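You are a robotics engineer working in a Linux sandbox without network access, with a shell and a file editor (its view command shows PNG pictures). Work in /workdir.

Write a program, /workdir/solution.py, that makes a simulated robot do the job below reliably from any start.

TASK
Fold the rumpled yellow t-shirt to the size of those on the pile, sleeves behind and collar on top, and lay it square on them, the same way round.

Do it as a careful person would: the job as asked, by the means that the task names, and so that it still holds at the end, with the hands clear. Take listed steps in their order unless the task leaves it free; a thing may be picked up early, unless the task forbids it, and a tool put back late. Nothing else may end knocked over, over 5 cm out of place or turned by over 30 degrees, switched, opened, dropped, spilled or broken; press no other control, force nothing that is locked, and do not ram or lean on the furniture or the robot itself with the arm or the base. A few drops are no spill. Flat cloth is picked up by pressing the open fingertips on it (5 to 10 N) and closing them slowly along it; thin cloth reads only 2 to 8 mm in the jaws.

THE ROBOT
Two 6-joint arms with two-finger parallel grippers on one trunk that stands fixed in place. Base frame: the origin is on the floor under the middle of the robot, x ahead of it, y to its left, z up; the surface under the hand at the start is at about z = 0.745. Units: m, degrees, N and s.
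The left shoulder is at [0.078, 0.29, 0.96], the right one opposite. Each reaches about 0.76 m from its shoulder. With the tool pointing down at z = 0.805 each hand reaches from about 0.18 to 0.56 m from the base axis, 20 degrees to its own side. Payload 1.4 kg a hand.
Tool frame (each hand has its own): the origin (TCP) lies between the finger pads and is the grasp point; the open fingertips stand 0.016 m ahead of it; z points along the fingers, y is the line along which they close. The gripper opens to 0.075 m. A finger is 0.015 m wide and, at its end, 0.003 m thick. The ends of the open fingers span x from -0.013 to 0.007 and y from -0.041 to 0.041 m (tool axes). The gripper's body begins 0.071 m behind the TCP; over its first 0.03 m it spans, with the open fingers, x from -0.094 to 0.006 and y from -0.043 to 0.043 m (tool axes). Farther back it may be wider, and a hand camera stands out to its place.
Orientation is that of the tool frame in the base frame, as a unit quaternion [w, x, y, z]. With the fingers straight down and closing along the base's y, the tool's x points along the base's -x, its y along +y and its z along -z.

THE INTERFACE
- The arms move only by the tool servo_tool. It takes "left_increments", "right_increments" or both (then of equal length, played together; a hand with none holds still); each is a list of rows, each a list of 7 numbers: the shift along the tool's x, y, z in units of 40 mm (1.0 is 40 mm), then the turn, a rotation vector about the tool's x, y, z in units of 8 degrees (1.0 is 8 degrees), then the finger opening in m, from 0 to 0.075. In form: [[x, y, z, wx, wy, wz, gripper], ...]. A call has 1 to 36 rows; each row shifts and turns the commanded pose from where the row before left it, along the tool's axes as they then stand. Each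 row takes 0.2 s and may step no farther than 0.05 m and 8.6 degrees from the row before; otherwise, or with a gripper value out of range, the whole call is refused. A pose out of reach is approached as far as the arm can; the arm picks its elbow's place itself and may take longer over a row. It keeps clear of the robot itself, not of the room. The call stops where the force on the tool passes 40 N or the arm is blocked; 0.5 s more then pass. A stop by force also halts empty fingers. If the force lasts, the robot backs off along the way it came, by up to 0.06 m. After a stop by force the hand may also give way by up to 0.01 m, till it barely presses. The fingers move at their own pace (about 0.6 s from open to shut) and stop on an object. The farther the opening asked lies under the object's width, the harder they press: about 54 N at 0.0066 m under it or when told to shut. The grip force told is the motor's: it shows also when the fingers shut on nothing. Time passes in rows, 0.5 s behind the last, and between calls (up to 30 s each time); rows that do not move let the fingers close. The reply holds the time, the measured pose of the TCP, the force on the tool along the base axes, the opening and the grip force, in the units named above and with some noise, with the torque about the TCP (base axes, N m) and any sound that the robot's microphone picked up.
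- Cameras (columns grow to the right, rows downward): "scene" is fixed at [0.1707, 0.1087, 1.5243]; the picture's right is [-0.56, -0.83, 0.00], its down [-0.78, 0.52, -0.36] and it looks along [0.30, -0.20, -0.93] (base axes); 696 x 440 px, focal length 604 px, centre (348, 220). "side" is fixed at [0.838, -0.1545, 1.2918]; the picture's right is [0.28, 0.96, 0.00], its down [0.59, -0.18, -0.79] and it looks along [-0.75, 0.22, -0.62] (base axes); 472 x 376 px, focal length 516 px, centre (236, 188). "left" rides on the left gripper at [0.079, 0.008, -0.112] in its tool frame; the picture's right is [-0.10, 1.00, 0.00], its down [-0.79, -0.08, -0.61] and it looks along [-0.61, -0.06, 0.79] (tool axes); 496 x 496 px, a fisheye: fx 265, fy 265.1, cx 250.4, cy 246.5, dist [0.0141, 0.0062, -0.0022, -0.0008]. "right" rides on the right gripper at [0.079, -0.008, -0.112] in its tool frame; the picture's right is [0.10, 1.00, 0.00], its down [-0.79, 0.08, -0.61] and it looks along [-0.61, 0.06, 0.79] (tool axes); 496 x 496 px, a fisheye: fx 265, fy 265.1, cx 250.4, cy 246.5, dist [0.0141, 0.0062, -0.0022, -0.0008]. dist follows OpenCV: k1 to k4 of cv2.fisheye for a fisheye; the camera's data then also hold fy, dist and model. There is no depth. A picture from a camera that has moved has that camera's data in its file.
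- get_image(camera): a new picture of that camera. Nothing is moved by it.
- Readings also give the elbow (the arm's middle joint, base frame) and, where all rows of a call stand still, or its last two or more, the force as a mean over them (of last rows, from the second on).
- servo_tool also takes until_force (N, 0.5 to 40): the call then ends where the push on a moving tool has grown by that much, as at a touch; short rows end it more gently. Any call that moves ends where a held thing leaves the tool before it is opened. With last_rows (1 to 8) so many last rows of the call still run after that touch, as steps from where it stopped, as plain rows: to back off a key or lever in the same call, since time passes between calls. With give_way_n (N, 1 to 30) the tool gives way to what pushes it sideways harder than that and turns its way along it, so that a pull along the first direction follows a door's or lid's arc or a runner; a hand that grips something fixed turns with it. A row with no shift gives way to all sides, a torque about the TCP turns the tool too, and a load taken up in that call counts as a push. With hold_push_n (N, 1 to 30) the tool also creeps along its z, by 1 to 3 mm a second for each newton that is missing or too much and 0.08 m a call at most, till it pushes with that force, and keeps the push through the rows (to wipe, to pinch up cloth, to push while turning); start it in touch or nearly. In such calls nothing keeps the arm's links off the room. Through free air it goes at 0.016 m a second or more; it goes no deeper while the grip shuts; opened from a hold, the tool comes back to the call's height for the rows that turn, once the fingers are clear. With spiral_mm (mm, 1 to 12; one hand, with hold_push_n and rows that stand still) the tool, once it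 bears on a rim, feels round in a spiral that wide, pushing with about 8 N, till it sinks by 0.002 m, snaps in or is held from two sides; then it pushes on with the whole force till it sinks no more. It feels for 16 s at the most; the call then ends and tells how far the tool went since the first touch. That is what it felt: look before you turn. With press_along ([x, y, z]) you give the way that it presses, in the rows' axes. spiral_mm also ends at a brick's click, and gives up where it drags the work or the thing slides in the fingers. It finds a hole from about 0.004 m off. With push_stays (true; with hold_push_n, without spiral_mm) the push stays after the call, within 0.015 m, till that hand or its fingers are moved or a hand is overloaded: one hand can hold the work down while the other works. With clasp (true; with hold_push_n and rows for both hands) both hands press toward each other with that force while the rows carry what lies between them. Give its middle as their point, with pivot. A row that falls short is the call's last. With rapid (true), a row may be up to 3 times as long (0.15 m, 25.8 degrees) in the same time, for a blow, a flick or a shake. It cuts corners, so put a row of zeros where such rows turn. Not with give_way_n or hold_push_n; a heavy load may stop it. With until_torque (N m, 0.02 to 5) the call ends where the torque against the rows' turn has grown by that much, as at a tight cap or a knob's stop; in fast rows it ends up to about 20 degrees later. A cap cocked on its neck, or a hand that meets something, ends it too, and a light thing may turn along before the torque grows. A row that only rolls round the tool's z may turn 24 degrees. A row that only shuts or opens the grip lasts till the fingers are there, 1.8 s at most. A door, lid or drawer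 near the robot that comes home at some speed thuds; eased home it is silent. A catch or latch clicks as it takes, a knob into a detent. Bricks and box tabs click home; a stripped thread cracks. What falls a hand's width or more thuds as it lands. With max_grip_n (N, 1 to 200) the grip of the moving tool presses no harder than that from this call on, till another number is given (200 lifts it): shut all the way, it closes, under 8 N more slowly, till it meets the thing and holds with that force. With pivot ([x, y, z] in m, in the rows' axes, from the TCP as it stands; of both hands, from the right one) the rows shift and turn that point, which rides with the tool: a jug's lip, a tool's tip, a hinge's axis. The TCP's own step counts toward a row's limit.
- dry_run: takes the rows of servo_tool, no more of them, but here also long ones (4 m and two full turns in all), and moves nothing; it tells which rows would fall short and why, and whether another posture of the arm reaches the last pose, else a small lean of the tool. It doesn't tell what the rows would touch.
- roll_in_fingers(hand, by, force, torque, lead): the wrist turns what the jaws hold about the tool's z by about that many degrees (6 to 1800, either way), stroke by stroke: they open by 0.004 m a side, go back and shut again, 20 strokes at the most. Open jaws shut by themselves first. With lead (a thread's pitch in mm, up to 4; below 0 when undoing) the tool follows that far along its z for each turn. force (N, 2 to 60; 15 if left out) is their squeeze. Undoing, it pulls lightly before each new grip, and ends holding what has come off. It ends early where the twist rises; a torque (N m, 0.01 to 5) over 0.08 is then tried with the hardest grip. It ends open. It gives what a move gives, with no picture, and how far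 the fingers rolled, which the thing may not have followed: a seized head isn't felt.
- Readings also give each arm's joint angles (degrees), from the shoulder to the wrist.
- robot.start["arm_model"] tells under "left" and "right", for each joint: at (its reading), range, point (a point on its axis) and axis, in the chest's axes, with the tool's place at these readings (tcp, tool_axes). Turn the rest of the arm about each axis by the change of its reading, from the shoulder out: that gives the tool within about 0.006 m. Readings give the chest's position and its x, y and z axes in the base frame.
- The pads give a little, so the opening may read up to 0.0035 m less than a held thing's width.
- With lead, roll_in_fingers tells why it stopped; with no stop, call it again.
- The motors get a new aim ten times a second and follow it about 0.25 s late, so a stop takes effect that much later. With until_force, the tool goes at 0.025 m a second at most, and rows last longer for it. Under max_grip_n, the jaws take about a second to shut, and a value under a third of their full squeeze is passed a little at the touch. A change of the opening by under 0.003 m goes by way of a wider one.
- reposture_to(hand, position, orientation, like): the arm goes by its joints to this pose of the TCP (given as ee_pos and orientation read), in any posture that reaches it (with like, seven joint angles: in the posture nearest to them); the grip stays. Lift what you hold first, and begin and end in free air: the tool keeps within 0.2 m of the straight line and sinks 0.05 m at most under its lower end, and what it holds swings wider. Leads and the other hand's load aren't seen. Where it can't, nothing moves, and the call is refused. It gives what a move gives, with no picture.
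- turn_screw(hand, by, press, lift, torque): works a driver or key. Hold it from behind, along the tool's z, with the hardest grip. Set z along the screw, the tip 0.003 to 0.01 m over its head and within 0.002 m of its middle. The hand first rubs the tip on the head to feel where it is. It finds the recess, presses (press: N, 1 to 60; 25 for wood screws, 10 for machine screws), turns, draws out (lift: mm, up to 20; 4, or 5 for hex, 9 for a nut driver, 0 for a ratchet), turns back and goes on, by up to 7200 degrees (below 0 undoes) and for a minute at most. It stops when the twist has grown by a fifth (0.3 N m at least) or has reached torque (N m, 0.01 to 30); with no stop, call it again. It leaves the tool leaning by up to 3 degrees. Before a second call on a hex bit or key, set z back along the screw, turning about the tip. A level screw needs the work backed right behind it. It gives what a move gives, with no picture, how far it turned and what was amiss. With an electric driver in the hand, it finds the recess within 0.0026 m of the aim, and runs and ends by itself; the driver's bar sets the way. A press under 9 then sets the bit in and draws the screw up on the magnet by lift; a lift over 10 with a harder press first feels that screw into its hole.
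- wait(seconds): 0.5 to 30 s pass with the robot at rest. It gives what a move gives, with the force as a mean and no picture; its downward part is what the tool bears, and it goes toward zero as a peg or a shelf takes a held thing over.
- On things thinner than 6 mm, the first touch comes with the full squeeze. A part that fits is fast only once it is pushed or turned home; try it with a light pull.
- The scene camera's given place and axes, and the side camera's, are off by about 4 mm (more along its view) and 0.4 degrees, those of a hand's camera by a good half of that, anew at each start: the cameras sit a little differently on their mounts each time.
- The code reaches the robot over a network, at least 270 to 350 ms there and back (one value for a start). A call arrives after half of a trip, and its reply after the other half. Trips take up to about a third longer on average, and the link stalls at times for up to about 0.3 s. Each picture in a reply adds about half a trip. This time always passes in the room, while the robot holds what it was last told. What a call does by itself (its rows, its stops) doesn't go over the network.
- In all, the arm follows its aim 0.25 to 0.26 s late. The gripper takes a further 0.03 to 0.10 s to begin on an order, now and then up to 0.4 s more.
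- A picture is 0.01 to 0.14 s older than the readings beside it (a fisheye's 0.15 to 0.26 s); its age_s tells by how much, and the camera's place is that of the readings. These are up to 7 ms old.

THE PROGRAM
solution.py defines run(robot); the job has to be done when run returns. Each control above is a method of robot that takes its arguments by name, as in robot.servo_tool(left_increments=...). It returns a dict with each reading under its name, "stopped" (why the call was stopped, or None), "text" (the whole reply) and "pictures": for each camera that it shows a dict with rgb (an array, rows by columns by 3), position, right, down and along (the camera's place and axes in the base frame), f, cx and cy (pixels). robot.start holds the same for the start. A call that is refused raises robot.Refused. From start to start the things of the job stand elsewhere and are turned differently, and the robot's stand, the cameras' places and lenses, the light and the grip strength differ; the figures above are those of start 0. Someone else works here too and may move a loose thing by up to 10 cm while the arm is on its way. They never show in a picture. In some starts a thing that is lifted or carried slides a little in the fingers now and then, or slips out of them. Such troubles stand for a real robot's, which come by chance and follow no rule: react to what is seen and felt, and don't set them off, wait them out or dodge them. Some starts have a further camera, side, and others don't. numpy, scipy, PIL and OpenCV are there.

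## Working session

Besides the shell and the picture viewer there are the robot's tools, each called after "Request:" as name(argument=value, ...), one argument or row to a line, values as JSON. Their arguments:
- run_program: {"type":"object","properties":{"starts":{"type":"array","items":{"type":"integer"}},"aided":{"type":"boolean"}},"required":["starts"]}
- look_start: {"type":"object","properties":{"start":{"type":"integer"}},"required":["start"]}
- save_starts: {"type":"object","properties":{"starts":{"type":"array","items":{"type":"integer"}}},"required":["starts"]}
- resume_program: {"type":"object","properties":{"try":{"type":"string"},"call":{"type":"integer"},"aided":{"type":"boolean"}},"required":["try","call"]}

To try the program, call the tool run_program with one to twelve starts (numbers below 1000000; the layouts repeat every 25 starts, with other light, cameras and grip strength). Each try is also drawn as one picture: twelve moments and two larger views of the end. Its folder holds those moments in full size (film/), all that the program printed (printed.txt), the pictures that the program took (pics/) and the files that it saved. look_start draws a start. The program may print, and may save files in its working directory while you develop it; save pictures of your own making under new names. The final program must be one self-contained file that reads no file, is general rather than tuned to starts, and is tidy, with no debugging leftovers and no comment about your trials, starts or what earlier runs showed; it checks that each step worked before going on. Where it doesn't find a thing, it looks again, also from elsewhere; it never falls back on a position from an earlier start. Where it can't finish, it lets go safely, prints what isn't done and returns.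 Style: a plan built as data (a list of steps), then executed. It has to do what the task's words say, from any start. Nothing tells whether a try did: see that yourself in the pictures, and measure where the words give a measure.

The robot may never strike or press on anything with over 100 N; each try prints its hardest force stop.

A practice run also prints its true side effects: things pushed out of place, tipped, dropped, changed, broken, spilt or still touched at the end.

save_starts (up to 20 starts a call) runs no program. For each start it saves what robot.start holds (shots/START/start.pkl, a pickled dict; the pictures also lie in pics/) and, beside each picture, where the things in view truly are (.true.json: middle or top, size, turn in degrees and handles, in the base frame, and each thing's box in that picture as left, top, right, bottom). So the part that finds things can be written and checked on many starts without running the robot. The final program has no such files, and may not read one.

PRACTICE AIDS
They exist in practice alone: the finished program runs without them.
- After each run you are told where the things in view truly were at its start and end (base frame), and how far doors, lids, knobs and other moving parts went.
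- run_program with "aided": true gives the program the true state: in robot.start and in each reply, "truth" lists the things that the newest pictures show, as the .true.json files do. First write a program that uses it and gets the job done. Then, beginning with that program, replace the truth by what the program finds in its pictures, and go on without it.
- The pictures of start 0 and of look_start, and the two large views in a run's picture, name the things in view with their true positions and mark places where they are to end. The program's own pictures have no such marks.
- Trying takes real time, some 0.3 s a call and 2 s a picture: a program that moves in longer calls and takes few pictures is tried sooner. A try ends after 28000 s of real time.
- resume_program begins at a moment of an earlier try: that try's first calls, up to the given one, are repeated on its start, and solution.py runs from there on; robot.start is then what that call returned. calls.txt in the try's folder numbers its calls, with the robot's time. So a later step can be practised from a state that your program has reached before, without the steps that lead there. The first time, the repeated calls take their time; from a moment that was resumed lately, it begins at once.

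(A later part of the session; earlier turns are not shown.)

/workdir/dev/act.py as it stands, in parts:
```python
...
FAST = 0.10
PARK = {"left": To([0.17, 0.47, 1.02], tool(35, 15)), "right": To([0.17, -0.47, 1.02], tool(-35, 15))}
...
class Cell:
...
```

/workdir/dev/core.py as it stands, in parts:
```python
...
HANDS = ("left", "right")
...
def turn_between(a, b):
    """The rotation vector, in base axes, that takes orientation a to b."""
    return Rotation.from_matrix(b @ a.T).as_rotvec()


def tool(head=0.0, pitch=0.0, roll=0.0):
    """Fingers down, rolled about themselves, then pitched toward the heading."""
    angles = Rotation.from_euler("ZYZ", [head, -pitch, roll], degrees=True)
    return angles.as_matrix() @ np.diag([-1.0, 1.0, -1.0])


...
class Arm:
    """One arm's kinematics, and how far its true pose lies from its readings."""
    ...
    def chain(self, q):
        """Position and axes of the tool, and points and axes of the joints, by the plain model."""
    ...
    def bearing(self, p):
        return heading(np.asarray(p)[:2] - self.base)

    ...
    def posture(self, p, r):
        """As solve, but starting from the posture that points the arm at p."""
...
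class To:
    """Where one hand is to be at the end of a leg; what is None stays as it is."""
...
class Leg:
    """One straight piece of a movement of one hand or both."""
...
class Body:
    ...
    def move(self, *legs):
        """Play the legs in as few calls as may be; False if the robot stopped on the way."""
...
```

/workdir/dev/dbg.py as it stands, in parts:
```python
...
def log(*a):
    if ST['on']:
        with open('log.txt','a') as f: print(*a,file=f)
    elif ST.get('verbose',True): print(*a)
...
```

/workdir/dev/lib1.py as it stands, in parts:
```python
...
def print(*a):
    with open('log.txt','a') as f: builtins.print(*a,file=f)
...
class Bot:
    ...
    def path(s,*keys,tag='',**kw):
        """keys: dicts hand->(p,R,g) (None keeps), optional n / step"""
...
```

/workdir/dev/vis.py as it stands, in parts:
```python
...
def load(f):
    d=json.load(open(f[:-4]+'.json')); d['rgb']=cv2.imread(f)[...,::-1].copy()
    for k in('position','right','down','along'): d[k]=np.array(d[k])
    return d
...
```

```bash
cd /workdir; cat solution.py dev/dbg.py dev/surv.py dev/fake.py dev/ft.py
```

```text
import sys,os
sys.path.insert(0,'/workdir/dev')
from act import *
from shirt import *
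S=dict(zip(HANDS,(1,-1))); X=np.array([1.0,0]); Y=np.array([0,1.0])
def run(robot):
    try: go(robot)
    except AssertionError: log('ABORT')
def go(robot):
    c=Cell(robot,('008_start26',47))
    def mv(*legs): assert c.move(*legs)
    R=lambda h,lean,tilt=0,cl=X: facing(cl,lean,tilt,S[h]*across(cl))
    mv(*edge_legs(c,{'left':(np.array([0.564,0.288]),unit([-1,-1]),tool(-45,20)),'right':(np.array([0.571,-0.033]),unit([-1,1]),tool(45,30))},depth=0.04,opening=0.05))
    peek(c,'grip',HANDS)
    P={h:c.arms[h].pose()[0] for h in HANDS}; w=0.28; yc=0.13
    both=lambda x,z,lean,tilt,t=0:{h:tips_to(R(h,lean,tilt,direction(-s*t)),[x,yc+s*w/2],z) for h,s in S.items()}
    high=both(0.62,1.19,15,75)
    mv(Leg({h:To(P[h]+0.08*UP) for h in HANDS},0.06),Leg(high,0.07),*shake(high,0.06),Leg(both(0.70,1.16,15,85),rows=2),Leg(both(0.70,1.15,15,85)),
           Leg(both(0.32,0.775,15,5,20),0.05),Leg(both(0.25,0.757,10,0,20),0.025),
           Leg({h:To(t.p,t.r,0.035) for h,t in both(0.243,0.76,10,0,20).items()},rows=3),Leg(both(0.23,0.76,10,0,20),0.02),Leg(both(0.23,0.84,10,0,20)))
    views,mask=c.survey('flat')
    f,iou=fit_flat(mask); log('fit',f,iou)
    T=lambda h,xy: c.pinch_pose(h,xy,f.left)[1]
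    back={}
    for h,s in S.items():
        mv(Leg(back,FAST) if False else Leg({}),*edge_legs(c,{h:(f.place(s*0.16,0.395),-s*f.left,T(h,f.place(s*0.15,0.395)))}))
        e=f.place(s*0.058,0.395)
        mv(*over(c,{h:(e,T(h,e))},0.033,TABLE+0.012),Leg({h:LOOK[h]},FAST))
    views,mask=c.survey('hems')
    mv(*edge_legs(c,{h:(f.place(s*0.225,0.14),-s*f.left,T(h,f.place(s*0.215,0.14))) for h,s in S.items()}))
    for h,s in S.items():
        e=f.place(s*-0.003,0.14)
        mv(*over(c,{h:(e,T(h,e))},0.08,TABLE+(0.014 if s>0 else 0.02),sweep=0.05),Leg({h:LOOK[h]},FAST))
    views,mask=c.survey('sleeves'); peek(c,'strip')
    side,down=f.measure(cells_of(mask)); end=np.percentile(down[abs(side)<0.07],99.5); edge=np.percentile(side[down>end-0.05],[99,1]); log('strip',edge,end)
    assert abs(edge[0]-edge[1]-0.19)<0.04
    mv(*edge_legs(c,{h:(f.place(e,end),unit(f.up-s*f.left),tool(f.head-s*130,27)) for (h,s),e in zip(S.items(),edge)},depth=0.042,opening=0.055,shift=0.4))
    peek(c,'grip',HANDS)
    legs=over(c,{h:(f.place(s*0.075,0.06),tool(f.head-s*55,35)) for h,s in S.items()},0.14,TABLE+0.028,n=8,sweep=0.035)
    mv(*legs[:4]); peek(c,'half'); mv(*legs[4:])
    views,mask=c.survey('package'); peek(c,'package')
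    side,down=f.measure(cells_of(mask)); end=np.percentile(down,99.5); mid=np.mean(side[down>end-0.05]); log('package',mid,end,np.ptp(side),np.ptp(down))
    mv(*edge_legs(c,{'right':(f.place(mid,end),f.up,R('right',25,15,f.up))},depth=0.045,opening=0.06,close=5,shift=0.3,press=0.8))
    peek(c,'grip',('right','side'))
    p=tip(c.arms['right'])
    mv(Leg({'right':tips_to(R('right',25,20,f.up),p[:2]+0.02*f.up,0.85)}),Leg({'right':tips_to(R('right',25,10,f.up),p[:2]+0.03*f.up,1.02)}))
    peek(c,'hang',('side','scene','left'))
    pile=dbg.ST['pile']; g=Frame(np.array(pile['centre'][:2])+0.1145*direction(pile['yaw']+90),pile['yaw']+90)
    Rp=lambda tilt: facing(-g.up,0,tilt,g.left)
    mv(Leg({'right':tips_to(Rp(-15),g.place(0,0.0),1.02)},0.04),Leg({'right':tips_to(Rp(-15),g.place(0,0.0),1.01)},rows=2))
    peek(c,'above',('scene',))
    mv(Leg({'right':tips_to(Rp(-15),g.place(0,0.16),0.83)},0.025),Leg({'right':tips_to(Rp(-15),g.place(0,0.195),0.80)},0.02))
    peek(c,'down',('scene',))
    mv(Leg({'right':tips_to(Rp(-15),g.place(0,0.205),0.805,0.06)},rows=3),Leg({'right':tips_to(Rp(-15),g.place(0,0.235),0.89)}))
    views,mask=c.survey('end',z=0.80); peek(c,'end',('scene',))
import time,pickle,os,re
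import numpy as np,cv2
T0=time.time(); ST={'t':0,'n':0,'truth':None,'calls':0,'on':os.getcwd().startswith('/workdir/runs')}
def log(*a):
    if ST['on']:
        with open('log.txt','a') as f: print(*a,file=f)
    elif ST.get('verbose',True): print(*a)
def start_number():
    m=re.search(r'start(\d+)',os.getcwd()); return int(m.group(1)) if m else 0
def save(name,rgb):
    ST['n']+=1
    if ST['on']: cv2.imwrite(f'd{ST["n"]:03d}_{name}.jpg',np.ascontiguousarray(rgb[...,::-1]),[1,92])
    log('saved',ST['n'],name)
def keep(body,reply,plan=None,picture=None,camera=None):
    ST['calls']+=1
    for t in reply.get('truth',[]) or []:
        if 'yellow' in t['name']: ST['truth']=t
        if 'red' in t['name']: ST['pile']=t
    if ST['on']: pickle.dump((body.arms,ST['truth'],ST.get('pile')),open(f"s{ST['calls']:03d}.pkl",'wb'))
    if plan is not None:
        s=f"#{ST['calls']} [{time.time()-T0:.0f}s cpu{time.process_time():.1f} t={reply['time_s']}] n={len(plan)}"
        for h in plan[-1]:
            a=body.arms[h]; p=a.pose()[0]
            s+=f" | {h[0]} {p.round(3).tolist()} e{((p-a.aim()[0])*1000).round().astype(int).tolist()} F{a.force.round().astype(int).tolist()} w{a.width*1000:.1f}"
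        log(s)
        ex=[x for x in reply['text'].split('\n') if not x.startswith(('left_','right_','time_s','chest','left joints','right joints','stops so far'))]
        if ex: log('   TXT',ex)
    else:
        if ST['on']: pickle.dump(dict(camera=camera,picture=picture,truth=ST['truth'],angles={h:a.angles for h,a in body.arms.items()},errors={h:a.errors for h,a in body.arms.items()},width={h:a.width for h,a in body.arms.items()}),open(f"p{ST['calls']:03d}.pkl",'wb'))
        log(f"#{ST['calls']} pic {camera}")
def truth():
    t=ST['truth']
    if t: log('   truth',t['own_corners'],'neck',t['neck'],'open',t['lies_open'],'top',t['top_z'])
    return t

def restore(body_cls,robot,src,call):
    b=body_cls.__new__(body_cls); b.robot=robot
    b.arms,ST['truth'],ST['pile']=pickle.load(open(f'/workdir/runs/{src}/s{call:03d}.pkl','rb')); ST['calls']=call
    return b
"""surv.py run starts... : one row of surveys per start"""
import sys,glob,cv2,numpy as np,os
run=sys.argv[1]; sel=os.environ.get('SEL','*'); last=int(os.environ.get('LAST',99)); sc=float(os.environ.get('SC',1.0))
dirs=[f'/workdir/runs/{run}_start{s}' for s in sys.argv[2:]] or sorted(glob.glob(f'/workdir/runs/{run}_*'))
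box=eval(os.environ.get('BOX','(70,370,40,410)'))
rows=[]
for d in dirs:
    ims=[]
    for f in sorted(glob.glob(d+f'/d{sel}.jpg'))[-last:]:
        im=cv2.imread(f)
        if im.shape[:2]==(380,570): im=im[box[0]:box[1],box[2]:box[3]]
        else: im=cv2.resize(im,(box[3]-box[2],box[1]-box[0]),interpolation=cv2.INTER_AREA)
        im=cv2.resize(im,None,fx=sc,fy=sc,interpolation=cv2.INTER_AREA if sc<1 else cv2.INTER_CUBIC)
        lab=d.split('start')[-1]+' '+os.path.basename(f)[1:-4]
        cv2.putText(im,lab,(3,14),0,0.45,(0,0,0),3); cv2.putText(im,lab,(3,14),0,0.45,(0,255,0),1)
        ims.append(im)
    if ims: rows.append(ims)
cols=int(os.environ.get('COLS',0))
if cols:
    flat=[i for r in rows for i in r]; rows=[flat[i:i+cols] for i in range(0,len(flat),cols)]
n=max(map(len,rows))
cv2.imwrite('/workdir/pics/v.jpg',np.vstack([np.hstack(r+[np.zeros_like(r[0])]*(n-len(r))) for r in rows]),[1,90])
"""kinematic stand-in for the robot: checks rows and reach offline"""
import pickle,numpy as np
from core import *
import core
class Refused(Exception): pass
class Fake:
    Refused=Refused
    def __init__(s,st=0):
        s.start=pickle.load(open(f'/workdir/shots/{st}/start.pkl','rb')); s.state=dict(s.start); s.t=0
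        s.arms={h:Arm(h,s.start) for h in HANDS}
        for a in s.arms.values(): a.low-=a.MARGIN; a.high+=a.MARGIN
        s.trace=[]
    def servo_tool(s,rapid=False,**k):
        n=0;txt=''
        tr={}
        for h in HANDS:
            rows=k.get(h+'_increments')
            if not rows: continue
            assert 1<=len(rows)<=36; n=len(rows); a=s.arms[h]; p,R=a.command; tr[h]=[]
            for r in rows:
                assert np.linalg.norm(r[:3])*0.04<=0.05*(3 if rapid else 1) and np.linalg.norm(r[3:6])*8<=8.6*(3 if rapid else 1) and 0<=r[6]<=0.075
                p=p+R@np.array(r[:3])*0.04; R=R@turn(np.radians(np.array(r[3:6])*8))
                q0=a.goal; a.goal=a.solve(p,R,a.goal,60); pp,RR=a.chain(a.goal)[:2]
                if np.linalg.norm(pp-p)>0.002 or np.linalg.norm(turn_between(R,RR))>0.02: txt+=f'{h} out of reach {p}\n'
                if np.abs(a.goal-q0).max()>0.5 and not rapid: print('  fast joint',h,np.degrees(a.goal-q0).round())
                tr[h].append(a.goal)
            a.command=(p,R); x,y,z,w=Rotation.from_matrix(R).as_quat(); q=np.degrees(a.goal)
            s.state.update({h+'_ee_pos':list(p),h+'_orientation':[w,x,y,z],h+'_joint angles':[q[0],q[1],0,*q[2:]],h+'_gripper_width':max(rows[-1][6],0.004)})
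        for i in range(n): s.trace.append({h:(tr[h][i] if h in tr else s.arms[h].goal) for h in HANDS})
        s.t+=0.2*n+0.85; s.state.update(time_s=round(s.t,1),text=txt,stopped=None)
        return s.state
    def get_image(s,camera):
        s.t+=0.45
        return {'pictures':{camera:s.start['pictures'][camera]}}
import sys;sys.path.insert(0,'..')
from fake import *
import dbg,pickle,solution,act
from shirt import *
f=Fake(26)
arms,_,_=pickle.load(open('../runs/008_start26/s047.pkl','rb'))
for h in HANDS: f.arms[h].command,f.arms[h].goal=arms[h].command,arms[h].goal
def survey(self,name='',before=(),**k):
    self.move(*before,Leg(act.LOOK,act.FAST)); fr=Frame(np.array([0.655,0.13]),0.0)
    L={'sleeves':0.425,'package':0.225}.get(name)
    return None,fill(fr.place(*(OUTLINE if L is None else np.array([(0.095,0),(0.095,L),(-0.095,L),(-0.095,0)])).T))
act.Cell.survey=survey; solution.peek=lambda *a:None
solution.run(f)
```

View /workdir/start0/pics/000_scene.png

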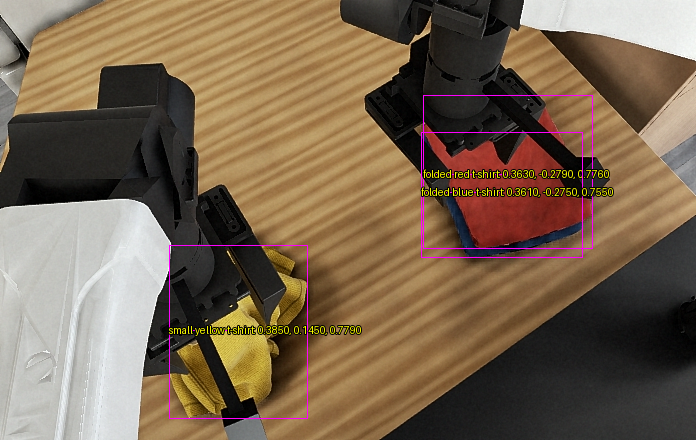

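```bash
cd /workdir; cat start0/pics/000_scene.true.json | head -80; ls runs/014_start26; nproc; free -g
```

```text
calls.txt
d001_grip_left.jpg
d002_grip_right.jpg
d003_flat.jpg
d004_hems.jpg
d005_sleeves.jpg
d006_strip_side.jpg
d007_grip_left.jpg
d008_grip_right.jpg
d009_half_side.jpg
d010_package.jpg
d011_package_side.jpg
d012_grip_right.jpg
d013_grip_side.jpg
d014_hang_side.jpg
d015_hang_scene.jpg
d016_hang_left.jpg
d017_above_scene.jpg
d018_down_scene.jpg
d019_end.jpg
d020_end_scene.jpg
film
film.png
log.txt
p049.pkl
p050.pkl
p054.pkl
p055.pkl
p056.pkl
p062.pkl
p063.pkl
p064.pkl
p069.pkl
p070.pkl
p071.pkl
p072.pkl
p074.pkl
p075.pkl
p077.pkl
p080.pkl
p081.pkl
p082.pkl
p083.pkl
p085.pkl
p086.pkl
p088.pkl
p089.pkl
p090.pkl
p092.pkl
p094.pkl
p097.pkl
p098.pkl
p099.pkl
p100.pkl
pics
printed.txt
s048.pkl
s049.pkl
s050.pkl
s051.pkl
s052.pkl
s053.pkl
s054.pkl
s055.pkl
s056.pkl
s057.pkl
s058.pkl
s059.pkl
s060.pkl
s061.pkl
s062.pkl
s063.pkl
s064.pkl
s065.pkl
s066.pkl
s067.pkl
s068.pkl
s069.pkl
s070.pkl
s071.pkl
s072.pkl
s073.pkl
s074.pkl
s075.pkl
s076.pkl
s077.pkl
s078.pkl
s079.pkl
s080.pkl
s081.pkl
s082.pkl
s083.pkl
s084.pkl
s085.pkl
s086.pkl
s087.pkl
s088.pkl
s089.pkl
s090.pkl
s091.pkl
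s092.pkl
s093.pkl
s094.pkl
s095.pkl
s096.pkl
s097.pkl
s098.pkl
s099.pkl
s100.pkl
solution.py
2
               total        used        free      shared  buff/cache   available
Mem:               3           0           3           0           0           3
Swap:              0           0           0cat: start0/pics/000_scene.true.json: No such file or directory
```

```bash
cd /workdir; cat shots/0/pics/*scene.true.json | python3 -c "
import json,sys
d=json.load(sys.stdin)
print(json.dumps(d)[:2500])"; COLS=4 SC=0.9 SEL='0[01]*' python3 dev/surv.py 014 26; cat runs/014_start26/log.txt | cut -c1-220 | head -70
```

```text
{"time_s": 0.0, "things": [{"name": "small yellow t-shirt", "centre": [0.385, 0.145, 0.779], "corners": [[0.408, 0.035, 0.754], [0.487, 0.121, 0.747], [0.347, 0.245, 0.751], [0.279, 0.162, 0.758]], "top_z": 0.865, "own_corners": [[0.317, 0.145, 0.747], [0.374, 0.146, 0.746], [0.415, 0.051, 0.746], [0.327, 0.227, 0.751]], "lies_open": 0.21, "neck": [0.477, 0.139, 0.746], "box": [169, 245, 307, 418]}, {"name": "folded red t-shirt", "centre": [0.363, -0.279, 0.776], "size": [0.189, 0.229, 0.021], "yaw": -106.0, "tilt": 0, "foot_top_z": [0.766, 0.787], "box": [423, 95, 592, 248]}, {"name": "folded blue t-shirt", "centre": [0.361, -0.275, 0.755], "size": [0.189, 0.229, 0.021], "yaw": -109.0, "tilt": 0, "foot_top_z": [0.743, 0.767], "box": [421, 132, 582, 257]}]}
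#48 [17s cpu0.7 t=136.3] n=13 | l [0.552, 0.272, 0.76] e[14, 1, 18] F[2, 2, 6] w1.9 | r [0.561, -0.009, 0.763] e[17, 8, 23] F[3, 2, 4] w2.9
#49 pic left
saved 1 grip_left
#50 pic right
saved 2 grip_right
   truth [[0.558, 0.273, 0.757], [0.568, -0.01, 0.747], [0.262, -0.108, 0.746], [0.263, 0.335, 0.758]] neck [0.36, 0.11, 0.758] open 0.74 top 0.779
#51 [85s cpu1.2 t=145.8] n=36 | l [0.229, 0.273, 0.813] e[-2, 0, -2] F[1, 0, -3] w35.3 | r [0.23, -0.015, 0.813] e[-1, -3, -3] F[1, 1, -3] w34.6
#52 [91s cpu1.2 t=146.9] n=1 | l [0.233, 0.272, 0.855] e[2, -1, -1] F[1, 1, -2] w35.3 | r [0.23, -0.016, 0.853] e[0, -3, -3] F[0, 0, -2] w34.6
#53 [93s cpu1.2 t=148.6] n=4 | l [0.371, 0.372, 1.1] e[1, 2, 0] F[-3, -1, -4] w0.0 | r [0.369, -0.159, 1.103] e[-1, 1, 3] F[-3, -1, -4] w0.0
#54 pic scene
#55 pic left
#56 pic right
   truth [[0.26, 0.277, 0.763], [0.251, -0.015, 0.756], [0.578, -0.139, 0.751], [0.605, 0.333, 0.753]] neck [0.673, 0.098, 0.748] open 0.97 top 0.768
saved 3 flat
fit Frame(top=array([0.67934563, 0.10491459]), head=np.float64(-2.8316187413539353)) 0.956293939960972
#57 [118s cpu1.6 t=155.0] n=16 | l [0.297, 0.264, 0.761] e[6, -1, 10] F[-1, 2, 12] w2.9
#58 [146s cpu1.6 t=160.1] n=21 | l [0.37, 0.37, 1.097] e[0, 0, -3] F[-3, -2, -5] w0.0
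#59 [160s cpu1.7 t=164.3] n=16 | r [0.282, -0.014, 0.762] e[4, 1, 13] F[-1, -5, 6] w2.6
#60 [191s cpu1.9 t=169.3] n=20 | r [0.373, -0.159, 1.096] e[3, 1, -4] F[-4, -1, -4] w0.0
#61 [193s cpu1.9 t=170.4] n=1 | l [0.371, 0.37, 1.097] e[1, 0, -3] F[-1, -1, -2] w0.0 | r [0.373, -0.159, 1.097] e[3, 1, -3] F[-2, 0, -3] w0.0
#62 pic scene
#63 pic left
#64 pic right
   truth [[0.259, 0.16, 0.756], [0.26, 0.077, 0.757], [0.548, -0.126, 0.751], [0.566, 0.334, 0.753]] neck [0.667, 0.103, 0.747] open 0.8 top 0.773
saved 4 hems
#65 [210s cpu2.4 t=176.1] n=14 | l [0.554, 0.32, 0.759] e[7, 4, 15] F[6, 1, 5] w3.6 | r [0.533, -0.093, 0.762] e[7, 0, 19] F[-7, -3, 5] w3.4
#66 [257s cpu2.6 t=182.5] n=27 | l [0.375, 0.367, 1.101] e[5, -3, 1] F[2, -1, 1] w0.0
#67 [295s cpu2.8 t=188.9] n=25 | r [0.371, -0.162, 1.099] e[1, -2, -1] F[-2, 0, -4] w0.0
#68 [297s cpu2.8 t=189.9] n=1 | l [0.375, 0.368, 1.101] e[5, -2, 1] F[2, 1, 3] w0.0 | r [0.371, -0.163, 1.1] e[1, -3, 0] F[-2, 0, -2] w0.0
#69 pic scene
#70 pic left
#71 pic right
   truth [[0.261, 0.159, 0.756], [0.268, 0.079, 0.754], [0.555, 0.137, 0.78], [0.543, 0.076, 0.761]] neck [0.665, 0.103, 0.747] open 0.57 top 0.78
saved 5 sleeves
#72 pic side
saved 6 strip_side
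   truth [[0.261, 0.159, 0.756], [0.268, 0.079, 0.754], [0.555, 0.137, 0.78], [0.543, 0.076, 0.761]] neck [0.665, 0.103, 0.747] open 0.57 top 0.78
strip [ 0.09359177 -0.10431864] 0.43254167291789264
#73 [322s cpu3.2 t=196.5] n=13 | l [0.29, 0.196, 0.763] e[16, -10, 14] F[-2, 1, 16] w4.3 | r [0.275, 0.047, 0.764] e[10, 14, 18] F[-1, -2, 8] w3.8
#74 pic left
saved 7 grip_left
#75 pic right
saved 8 grip_right
   truth [[0.265, 0.16, 0.761], [0.264, 0.084, 0.757], [0.554, 0.136, 0.779], [0.542, 0.075, 0.761]] neck [0.665, 0.103, 0.747] open 0.54 top 0.779
#76 [352s cpu3.3 t=200.3] n=9 | l [0.456, 0.193, 0.912] e[1, -1, -1] F[-8, 1, -2] w4.3 | r [0.442, 0.036, 0.917] e[-1, 1, 4] F[-8, -6, -2] w3.8
#77 pic side
saved 9 half_side
   truth [[0.453, 0.139, 0.92], [0.459, 0.075, 0.907], [0.554, 0.136, 0.779], [0.542, 0.075, 0.761]] neck [0.665, 0.103, 0.747] open 0.33 top 0.926
#78 [392s cpu3.6 t=204.9] n=15 | l [0.675, 0.188, 0.857] e[4, -1, 1] F[-3, 0, 3] w35.3 | r [0.652, 0.017, 0.816] e[-11, -6, -40] F[-1, 0, -4] w35.0
#79 [396s cpu3.7 t=207.2] n=5 | l [0.371, 0.372, 1.099] e[1, 2, -1] F[2, 0, 0] w0.0 | r [0.37, -0.159, 1.104] e[0, 1, 4] F[-3, -3, -4] w0.0
#80 pic scene
#81 pic left
#82 pic right
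   truth [[0.676, 0.158, 0.755], [0.653, 0.037, 0.764], [0.566, 0.133, 0.774], [0.555, 0.075, 0.76]] neck [0.674, 0.118, 0.747] open 0.29 top 0.79
saved 10 package
#83 pic side
saved 11 package_side
   truth [[0.676, 0.158, 0.755], [0.653, 0.037, 0.764], [0.566, 0.133, 0.774], [0.555, 0.075, 0.76]] neck [0.674, 0.118, 0.747] open 0.29 top 0.79
package -0.0050136224848912865 0.21312821247537744 0.22635111396110036 0.22477028341272334
#84 [420s cpu4.1 t=213.3] n=14 | r [0.493, 0.11, 0.767] e[6, 7, 23] F[-5, -5, 5] w8.9
#85 pic right
saved 12 grip_right
#86 pic side
saved 13 grip_side
   truth [[0.674, 0.159, 0.757], [0.649, 0.037, 0.765], [0.559, 0.136, 0.768], [0.553, 0.078, 0.759]] neck [0.673, 0.117, 0.747] open 0.27 top 0.79
#87 [451s cpu4.2 t=217.2] n=9 | r [0.522, 0.106, 1.023] e[-2, -2, -11] F[-4, -3, -2] w8.4
#88 pic side
saved 14 hang_side
#89 pic scene
saved 15 hang_scene
```

View /workdir/pics/v.jpg

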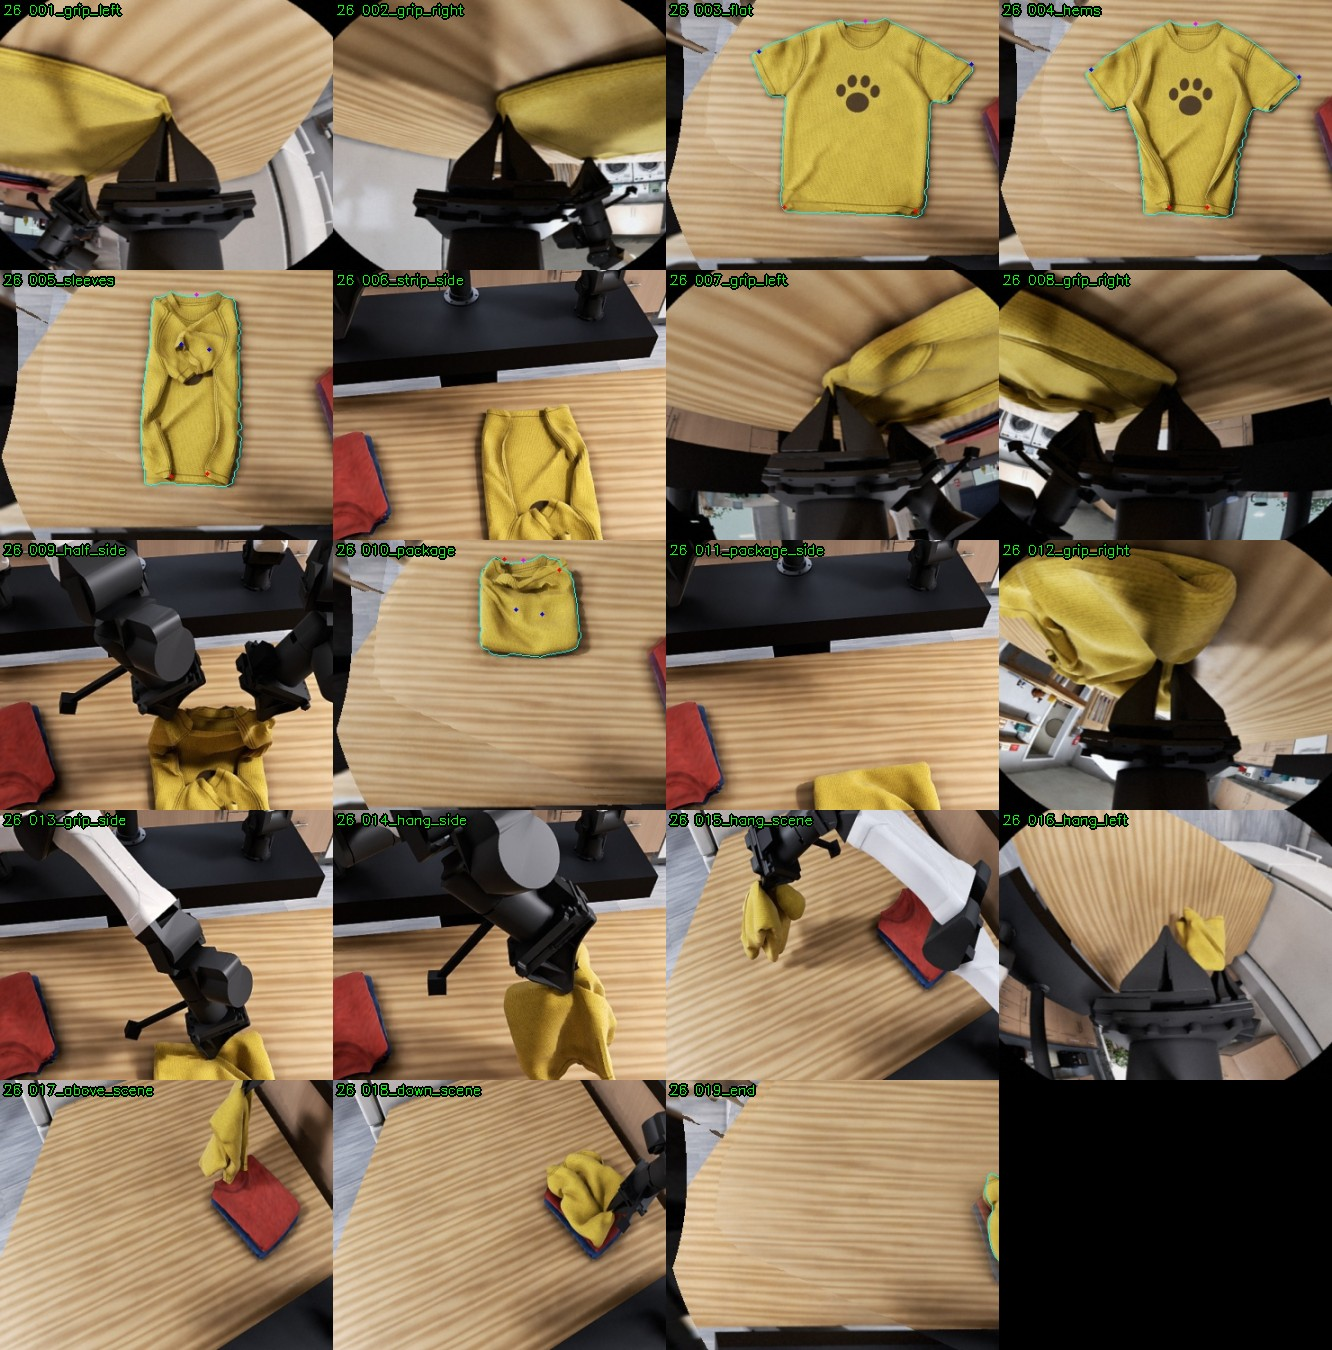

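```bash
cd /workdir/dev; which gcc cc g++ clang; python3 -c "import numba" ; cat > t5.py <<'E'
import pickle,numpy as np
from core import *
st=pickle.load(open('../shots/0/start.pkl','rb'))
A={h:Arm(h,st) for h in HANDS}
print(np.degrees(A['left'].low).round(),np.degrees(A['left'].high).round())
print(A['left'].points.round(3),A['left'].axes.round(2),A['left'].tcp)
for h,y in (('left',0.25),('right',-0.03)):
  for x in (0.20,0.24,0.28):
    for z in (1.17,1.05,0.95):
        a=A[h]; p=np.array([x,y,z]); b=a.bearing(p); ok=[]
        for pitch in range(0,100,10):
            r=tool(b,pitch); q=a.posture(p,r); pp,rr=a.chain(q)[:2]
            if np.linalg.norm(pp-p)<0.003 and np.linalg.norm(turn_between(r,rr))<0.05: ok.append(pitch)
        print(h,x,z,round(b),ok)
E
python3 t5.py; grep -rn "dry_run" ../runs/012_start0/solution.py | head -5; sed -n 1,60p ../runs/012_start0/solution.py
```

```text
[-145.  -85.   12.  -86.    5. -114.] [170. 115. 165.  86. 175. 114.]
[[0.06  0.3   0.919]
 [0.078 0.29  0.96 ]
 [0.126 0.264 1.218]
 [0.344 0.144 1.254]
 [0.379 0.125 1.18 ]
 [0.345 0.144 1.145]] [[ 0.    0.   -1.  ]
 [ 0.48  0.88  0.  ]
 [ 0.48  0.88  0.  ]
 [ 0.48  0.88  0.  ]
 [ 0.88 -0.48  0.01]
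 [-0.    0.    1.  ]] [0.3015 0.1434 1.0136]
left 0.2 1.17 -20 [50, 60, 70, 80, 90]
left 0.2 1.05 -20 [20, 30, 40, 50, 60, 70]
left 0.2 0.95 -20 [0, 10, 20, 30, 40, 50, 60]
left 0.24 1.17 -16 [40, 50, 60, 70, 80, 90]
left 0.24 1.05 -16 [10, 20, 30, 40, 50, 60, 70, 80]
left 0.24 0.95 -16 [0, 10, 20, 30, 40, 50, 60]
left 0.28 1.17 -13 [40, 50, 60, 70, 80, 90]
left 0.28 1.05 -13 [10, 20, 30, 40, 50, 60, 70, 80, 90]
left 0.28 0.95 -13 [0, 10, 20, 30, 40, 50, 60]
right 0.2 1.17 63 [40, 50, 60, 70, 80, 90]
right 0.2 1.05 63 [10, 20, 30, 40, 50, 60, 70, 80, 90]
right 0.2 0.95 63 [0, 10, 20, 30, 40, 50, 60, 70]
right 0.24 1.17 56 [40, 50, 60, 70, 80, 90]
right 0.24 1.05 56 [10, 20, 30, 40, 50, 60, 70, 80, 90]
right 0.24 0.95 56 [0, 10, 20, 30, 40, 50, 60, 70]
right 0.28 1.17 51 [40, 50, 60, 70, 80, 90]
right 0.28 1.05 51 [10, 20, 30, 40, 50, 60, 70, 80, 90]
right 0.28 0.95 51 [0, 10, 20, 30, 40, 50, 60, 70, 80]
26:                txt=robot.dry_run(**{h+'_increments':rows_to(c.arms[h].command,T)})['text']
import sys,os,time,pickle,re
sys.path.insert(0,'/workdir/dev')
from act import *
from shirt import *
def rows_to(pose, targets):
    rows=[]
    for p,r in targets:
        p0,r0=pose
        rows.append([*(r0.T@(p-p0)/0.04),*(np.degrees(r0.T@turn_between(r0,r))/8),0.04]); pose=(p,r)
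    return [[float(v) for v in r] for r in rows]
def hand(h,lean,cam_out):
    s=1 if h=='left' else -1
    return tool(-90*s,lean) if cam_out else tool(90*s,-lean)
def run(robot):
    c=Cell(robot); S=dict(zip(HANDS,(1,-1)))
    for cam_out in (True,False):
        for lean in (15,25,35,45):
            yc=0.10
            pose=lambda w,x,z:{h:To([x,yc+s*w/2,z],hand(h,lean,cam_out),0.04) for h,s in S.items()}
            c.move(Leg({h:To([0.33,yc+s*0.2,0.97]) for h,s in S.items()},FAST))
            c.move(Leg(pose(0.36,0.33,0.97),FAST))
            res={}
            for h in HANDS:
                xs=np.arange(0.34,0.15,-0.01)
                T=[(np.array([x,yc+S[h]*0.065,0.755]),hand(h,lean,cam_out)) for x in xs]
                txt=robot.dry_run(**{h+'_increments':rows_to(c.arms[h].command,T)})['text']
                m=re.search(r'row (\d+): ([^;]*)',txt)
                res[h]=(round(xs[int(m.group(1))-1],2),m.group(2)) if m else 'ok'
            c.move(Leg(pose(0.24,0.33,0.97)),Leg(pose(0.06,0.33,0.97),0.01))
            log('RESULT cam_out',cam_out,'lean',lean,'gap',round(c.arms['left'].pose()[0][1]-c.arms['right'].pose()[0][1],3),res)
    c.move(Leg({h:To([0.33,0.1+s*0.2,0.97]) for h,s in S.items()},FAST))
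    for k in range(2):
        views,mask=c.survey()
        f,iou=fit_flat(mask)
    c.move(Leg(LOOK))which: no gcc in (/usr/local/sbin:/usr/local/bin:/usr/sbin:/usr/bin:/sbin:/bin)
which: no cc in (/usr/local/sbin:/usr/local/bin:/usr/sbin:/usr/bin:/sbin:/bin)
which: no g++ in (/usr/local/sbin:/usr/local/bin:/usr/sbin:/usr/bin:/sbin:/bin)
which: no clang in (/usr/local/sbin:/usr/local/bin:/usr/sbin:/usr/bin:/sbin:/bin)
Traceback (most recent call last):
  File "<string>", line 1, in <module>
    import numba
ModuleNotFoundError: No module named 'numba'
```

```bash
cd /workdir; cp solution.py dev/exp014.py; cat > solution.py <<'E'
import sys,os,time,pickle,re
sys.path.insert(0,'/workdir/dev')
from act import *
from shirt import *
def rows_to(pose, targets):
    rows=[]
    for p,r in targets:
        p0,r0=pose
        rows.append([*(r0.T@(p-p0)/0.04),*(np.degrees(r0.T@turn_between(r0,r))/8),0.04]); pose=(p,r)
    return [[float(v) for v in r] for r in rows]
def run(robot):
    c=Cell(robot); S=dict(zip(HANDS,(1,-1)))
    for h,ys in (('left',(0.25,0.29)),('right',(-0.03,0.01))):
        o='right' if h=='left' else 'left'
        c.move(Leg({o:PARK[o]},FAST))
        a=c.arms[h]
        c.move(Leg({h:To([0.42,ys[0],1.1],tool(a.bearing([0.42,ys[0]]),40))},FAST))
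        for y in ys:
          for z,pitches in ((1.19,(45,60,80)),(1.10,(25,40,60)),(1.0,(10,25,45)),(0.9,(0,15,30))):
            res={}
            for pitch in pitches:
              for roll in (0,45*S[h],-45*S[h]):
                xs=np.arange(0.36,0.15,-0.01)
                T=[]
                for x in xs:
                    p=np.array([x,y,z]); T.append((p,tool(a.bearing(p),pitch,roll)))
                txt=robot.dry_run(**{h+'_increments':rows_to(a.command,T)})['text']
                m=re.search(r'row (\d+): ([^;]*)',txt)
                res[pitch,roll]=(float(round(xs[int(m.group(1))-1],2)),m.group(2)[-22:]) if m else 'ok'
            log('RESULT',h,y,z,res)
E
```

```text
(no output)
```

Request:
run_program(
  starts=[0],
)

```text
start 0: the program ran to its end; ended at 55 s after 148 calls; force stops 0; side effects: none; picture: runs/015_start0/film.png
truly, at the start (base frame, m): small yellow t-shirt middle [0.385, 0.145, 0.779], its own corners (two of the hem, then the upper outer ends) [[0.317, 0.145, 0.747], [0.374, 0.146, 0.746], [0.415, 0.051, 0.746], [0.327, 0.227, 0.751]], the middle of its top edge [0.477, 0.139, 0.746], 21% lying open; folded red t-shirt middle [0.363, -0.279, 0.776], turned -106.0 degrees; folded blue t-shirt middle [0.361, -0.275, 0.755], turned -109.0 degrees
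truly, at the end (base frame, m): small yellow t-shirt middle [0.385, 0.145, 0.779], its own corners (two of the hem, then the upper outer ends) [[0.317, 0.145, 0.747], [0.374, 0.146, 0.746], [0.415, 0.051, 0.746], [0.327, 0.227, 0.751]], the middle of its top edge [0.477, 0.139, 0.746], 21% lying open; folded red t-shirt middle [0.363, -0.279, 0.776], turned -106.0 degrees; folded blue t-shirt middle [0.361, -0.275, 0.755], turned -109.0 degrees
```

```bash
cd /workdir; grep RESULT runs/015_start0/log.txt | sed "s/meet the robot's body/body/g; s/ould meet the other arm/ARM/g"; grep TXT runs/015_start0/log.txt | head
```

```text
RESULT left 0.25 1.19 {(45, 0): (0.19, '(1 is at the shoulder)'), (45, 45): (0.21, '(1 is at the shoulder)'), (45, -45): (0.21, '(1 is at the shoulder)'), (60, 0): 'ok', (60, 45): (0.19, '(1 is at the shoulder)'), (60, -45): (0.19, '(1 is at the shoulder)'), (80, 0): 'ok', (80, 45): (0.21, 'pose from this posture'), (80, -45): (0.21, 'pose from this posture')}
RESULT left 0.25 1.1 {(25, 0): (0.19, '(1 is at the shoulder)'), (25, 45): (0.2, '(1 is at the shoulder)'), (25, -45): (0.2, '(1 is at the shoulder)'), (40, 0): 'ok', (40, 45): (0.16, '(1 is at the shoulder)'), (40, -45): (0.16, '(1 is at the shoulder)'), (60, 0): 'ok', (60, 45): (0.18, '(1 is at the shoulder)'), (60, -45): (0.18, '(1 is at the shoulder)')}
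RESULT left 0.25 1.0 {(10, 0): 'ok', (10, 45): 'ok', (10, -45): 'ok', (25, 0): 'ok', (25, 45): 'ok', (25, -45): 'ok', (45, 0): (0.23, " body"), (45, 45): (0.17, " body"), (45, -45): (0.16, " body")}
RESULT left 0.25 0.9 {(0, 0): (0.2, " body"), (0, 45): 'ok', (0, -45): 'ok', (15, 0): (0.23, " body"), (15, 45): (0.16, " body"), (15, -45): (0.16, " body"), (30, 0): (0.27, " body"), (30, 45): (0.21, " body"), (30, -45): (0.17, " body")}
RESULT left 0.29 1.19 {(45, 0): (0.2, '(1 is at the shoulder)'), (45, 45): (0.21, '(1 is at the shoulder)'), (45, -45): (0.21, '(1 is at the shoulder)'), (60, 0): 'ok', (60, 45): (0.2, '(1 is at the shoulder)'), (60, -45): (0.2, '(1 is at the shoulder)'), (80, 0): 'ok', (80, 45): (0.21, '(1 is at the shoulder)'), (80, -45): (0.21, '(1 is at the shoulder)')}
RESULT left 0.29 1.1 {(25, 0): (0.2, '(1 is at the shoulder)'), (25, 45): (0.2, '(1 is at the shoulder)'), (25, -45): (0.2, '(1 is at the shoulder)'), (40, 0): 'ok', (40, 45): (0.17, '(1 is at the shoulder)'), (40, -45): (0.17, '(1 is at the shoulder)'), (60, 0): 'ok', (60, 45): (0.19, '(1 is at the shoulder)'), (60, -45): (0.19, '(1 is at the shoulder)')}
RESULT left 0.29 1.0 {(10, 0): 'ok', (10, 45): 'ok', (10, -45): 'ok', (25, 0): 'ok', (25, 45): 'ok', (25, -45): 'ok', (45, 0): (0.23, " body"), (45, 45): (0.18, " body"), (45, -45): (0.17, " body")}
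RESULT left 0.29 0.9 {(0, 0): (0.2, " body"), (0, 45): 'ok', (0, -45): (0.16, " body"), (15, 0): (0.24, " body"), (15, 45): (0.17, " body"), (15, -45): (0.17, " body"), (30, 0): (0.27, " body"), (30, 45): (0.22, " body"), (30, -45): (0.18, " body")}
RESULT right -0.03 1.19 {(45, 0): 'ok', (45, -45): 'ok', (45, 45): 'ok', (60, 0): 'ok', (60, -45): 'ok', (60, 45): 'ok', (80, 0): 'ok', (80, -45): 'ok', (80, 45): 'ok'}
RESULT right -0.03 1.1 {(25, 0): 'ok', (25, -45): 'ok', (25, 45): 'ok', (40, 0): 'ok', (40, -45): 'ok', (40, 45): 'ok', (60, 0): 'ok', (60, -45): 'ok', (60, 45): 'ok'}
RESULT right -0.03 1.0 {(10, 0): 'ok', (10, -45): 'ok', (10, 45): 'ok', (25, 0): 'ok', (25, -45): 'ok', (25, 45): 'ok', (45, 0): 'ok', (45, -45): 'ok', (45, 45): 'ok'}
RESULT right -0.03 0.9 {(0, 0): 'ok', (0, -45): 'ok', (0, 45): 'ok', (15, 0): 'ok', (15, -45): 'ok', (15, 45): 'ok', (30, 0): 'ok', (30, -45): 'ok', (30, 45): 'ok'}
RESULT right 0.01 1.19 {(45, 0): 'ok', (45, -45): 'ok', (45, 45): 'ok', (60, 0): 'ok', (60, -45): 'ok', (60, 45): 'ok', (80, 0): 'ok', (80, -45): 'ok', (80, 45): 'ok'}
RESULT right 0.01 1.1 {(25, 0): 'ok', (25, -45): 'ok', (25, 45): 'ok', (40, 0): 'ok', (40, -45): 'ok', (40, 45): 'ok', (60, 0): 'ok', (60, -45): 'ok', (60, 45): 'ok'}
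RESULT right 0.01 1.0 {(10, 0): 'ok', (10, -45): 'ok', (10, 45): 'ok', (25, 0): 'ok', (25, -45): 'ok', (25, 45): 'ok', (45, 0): 'ok', (45, -45): 'ok', (45, 45): 'ok'}
RESULT right 0.01 0.9 {(0, 0): 'ok', (0, -45): 'ok', (0, 45): 'ok', (15, 0): 'ok', (15, -45): 'ok', (15, 45): 'ok', (30, 0): 'ok', (30, -45): 'ok', (30, 45): 'ok'}
```

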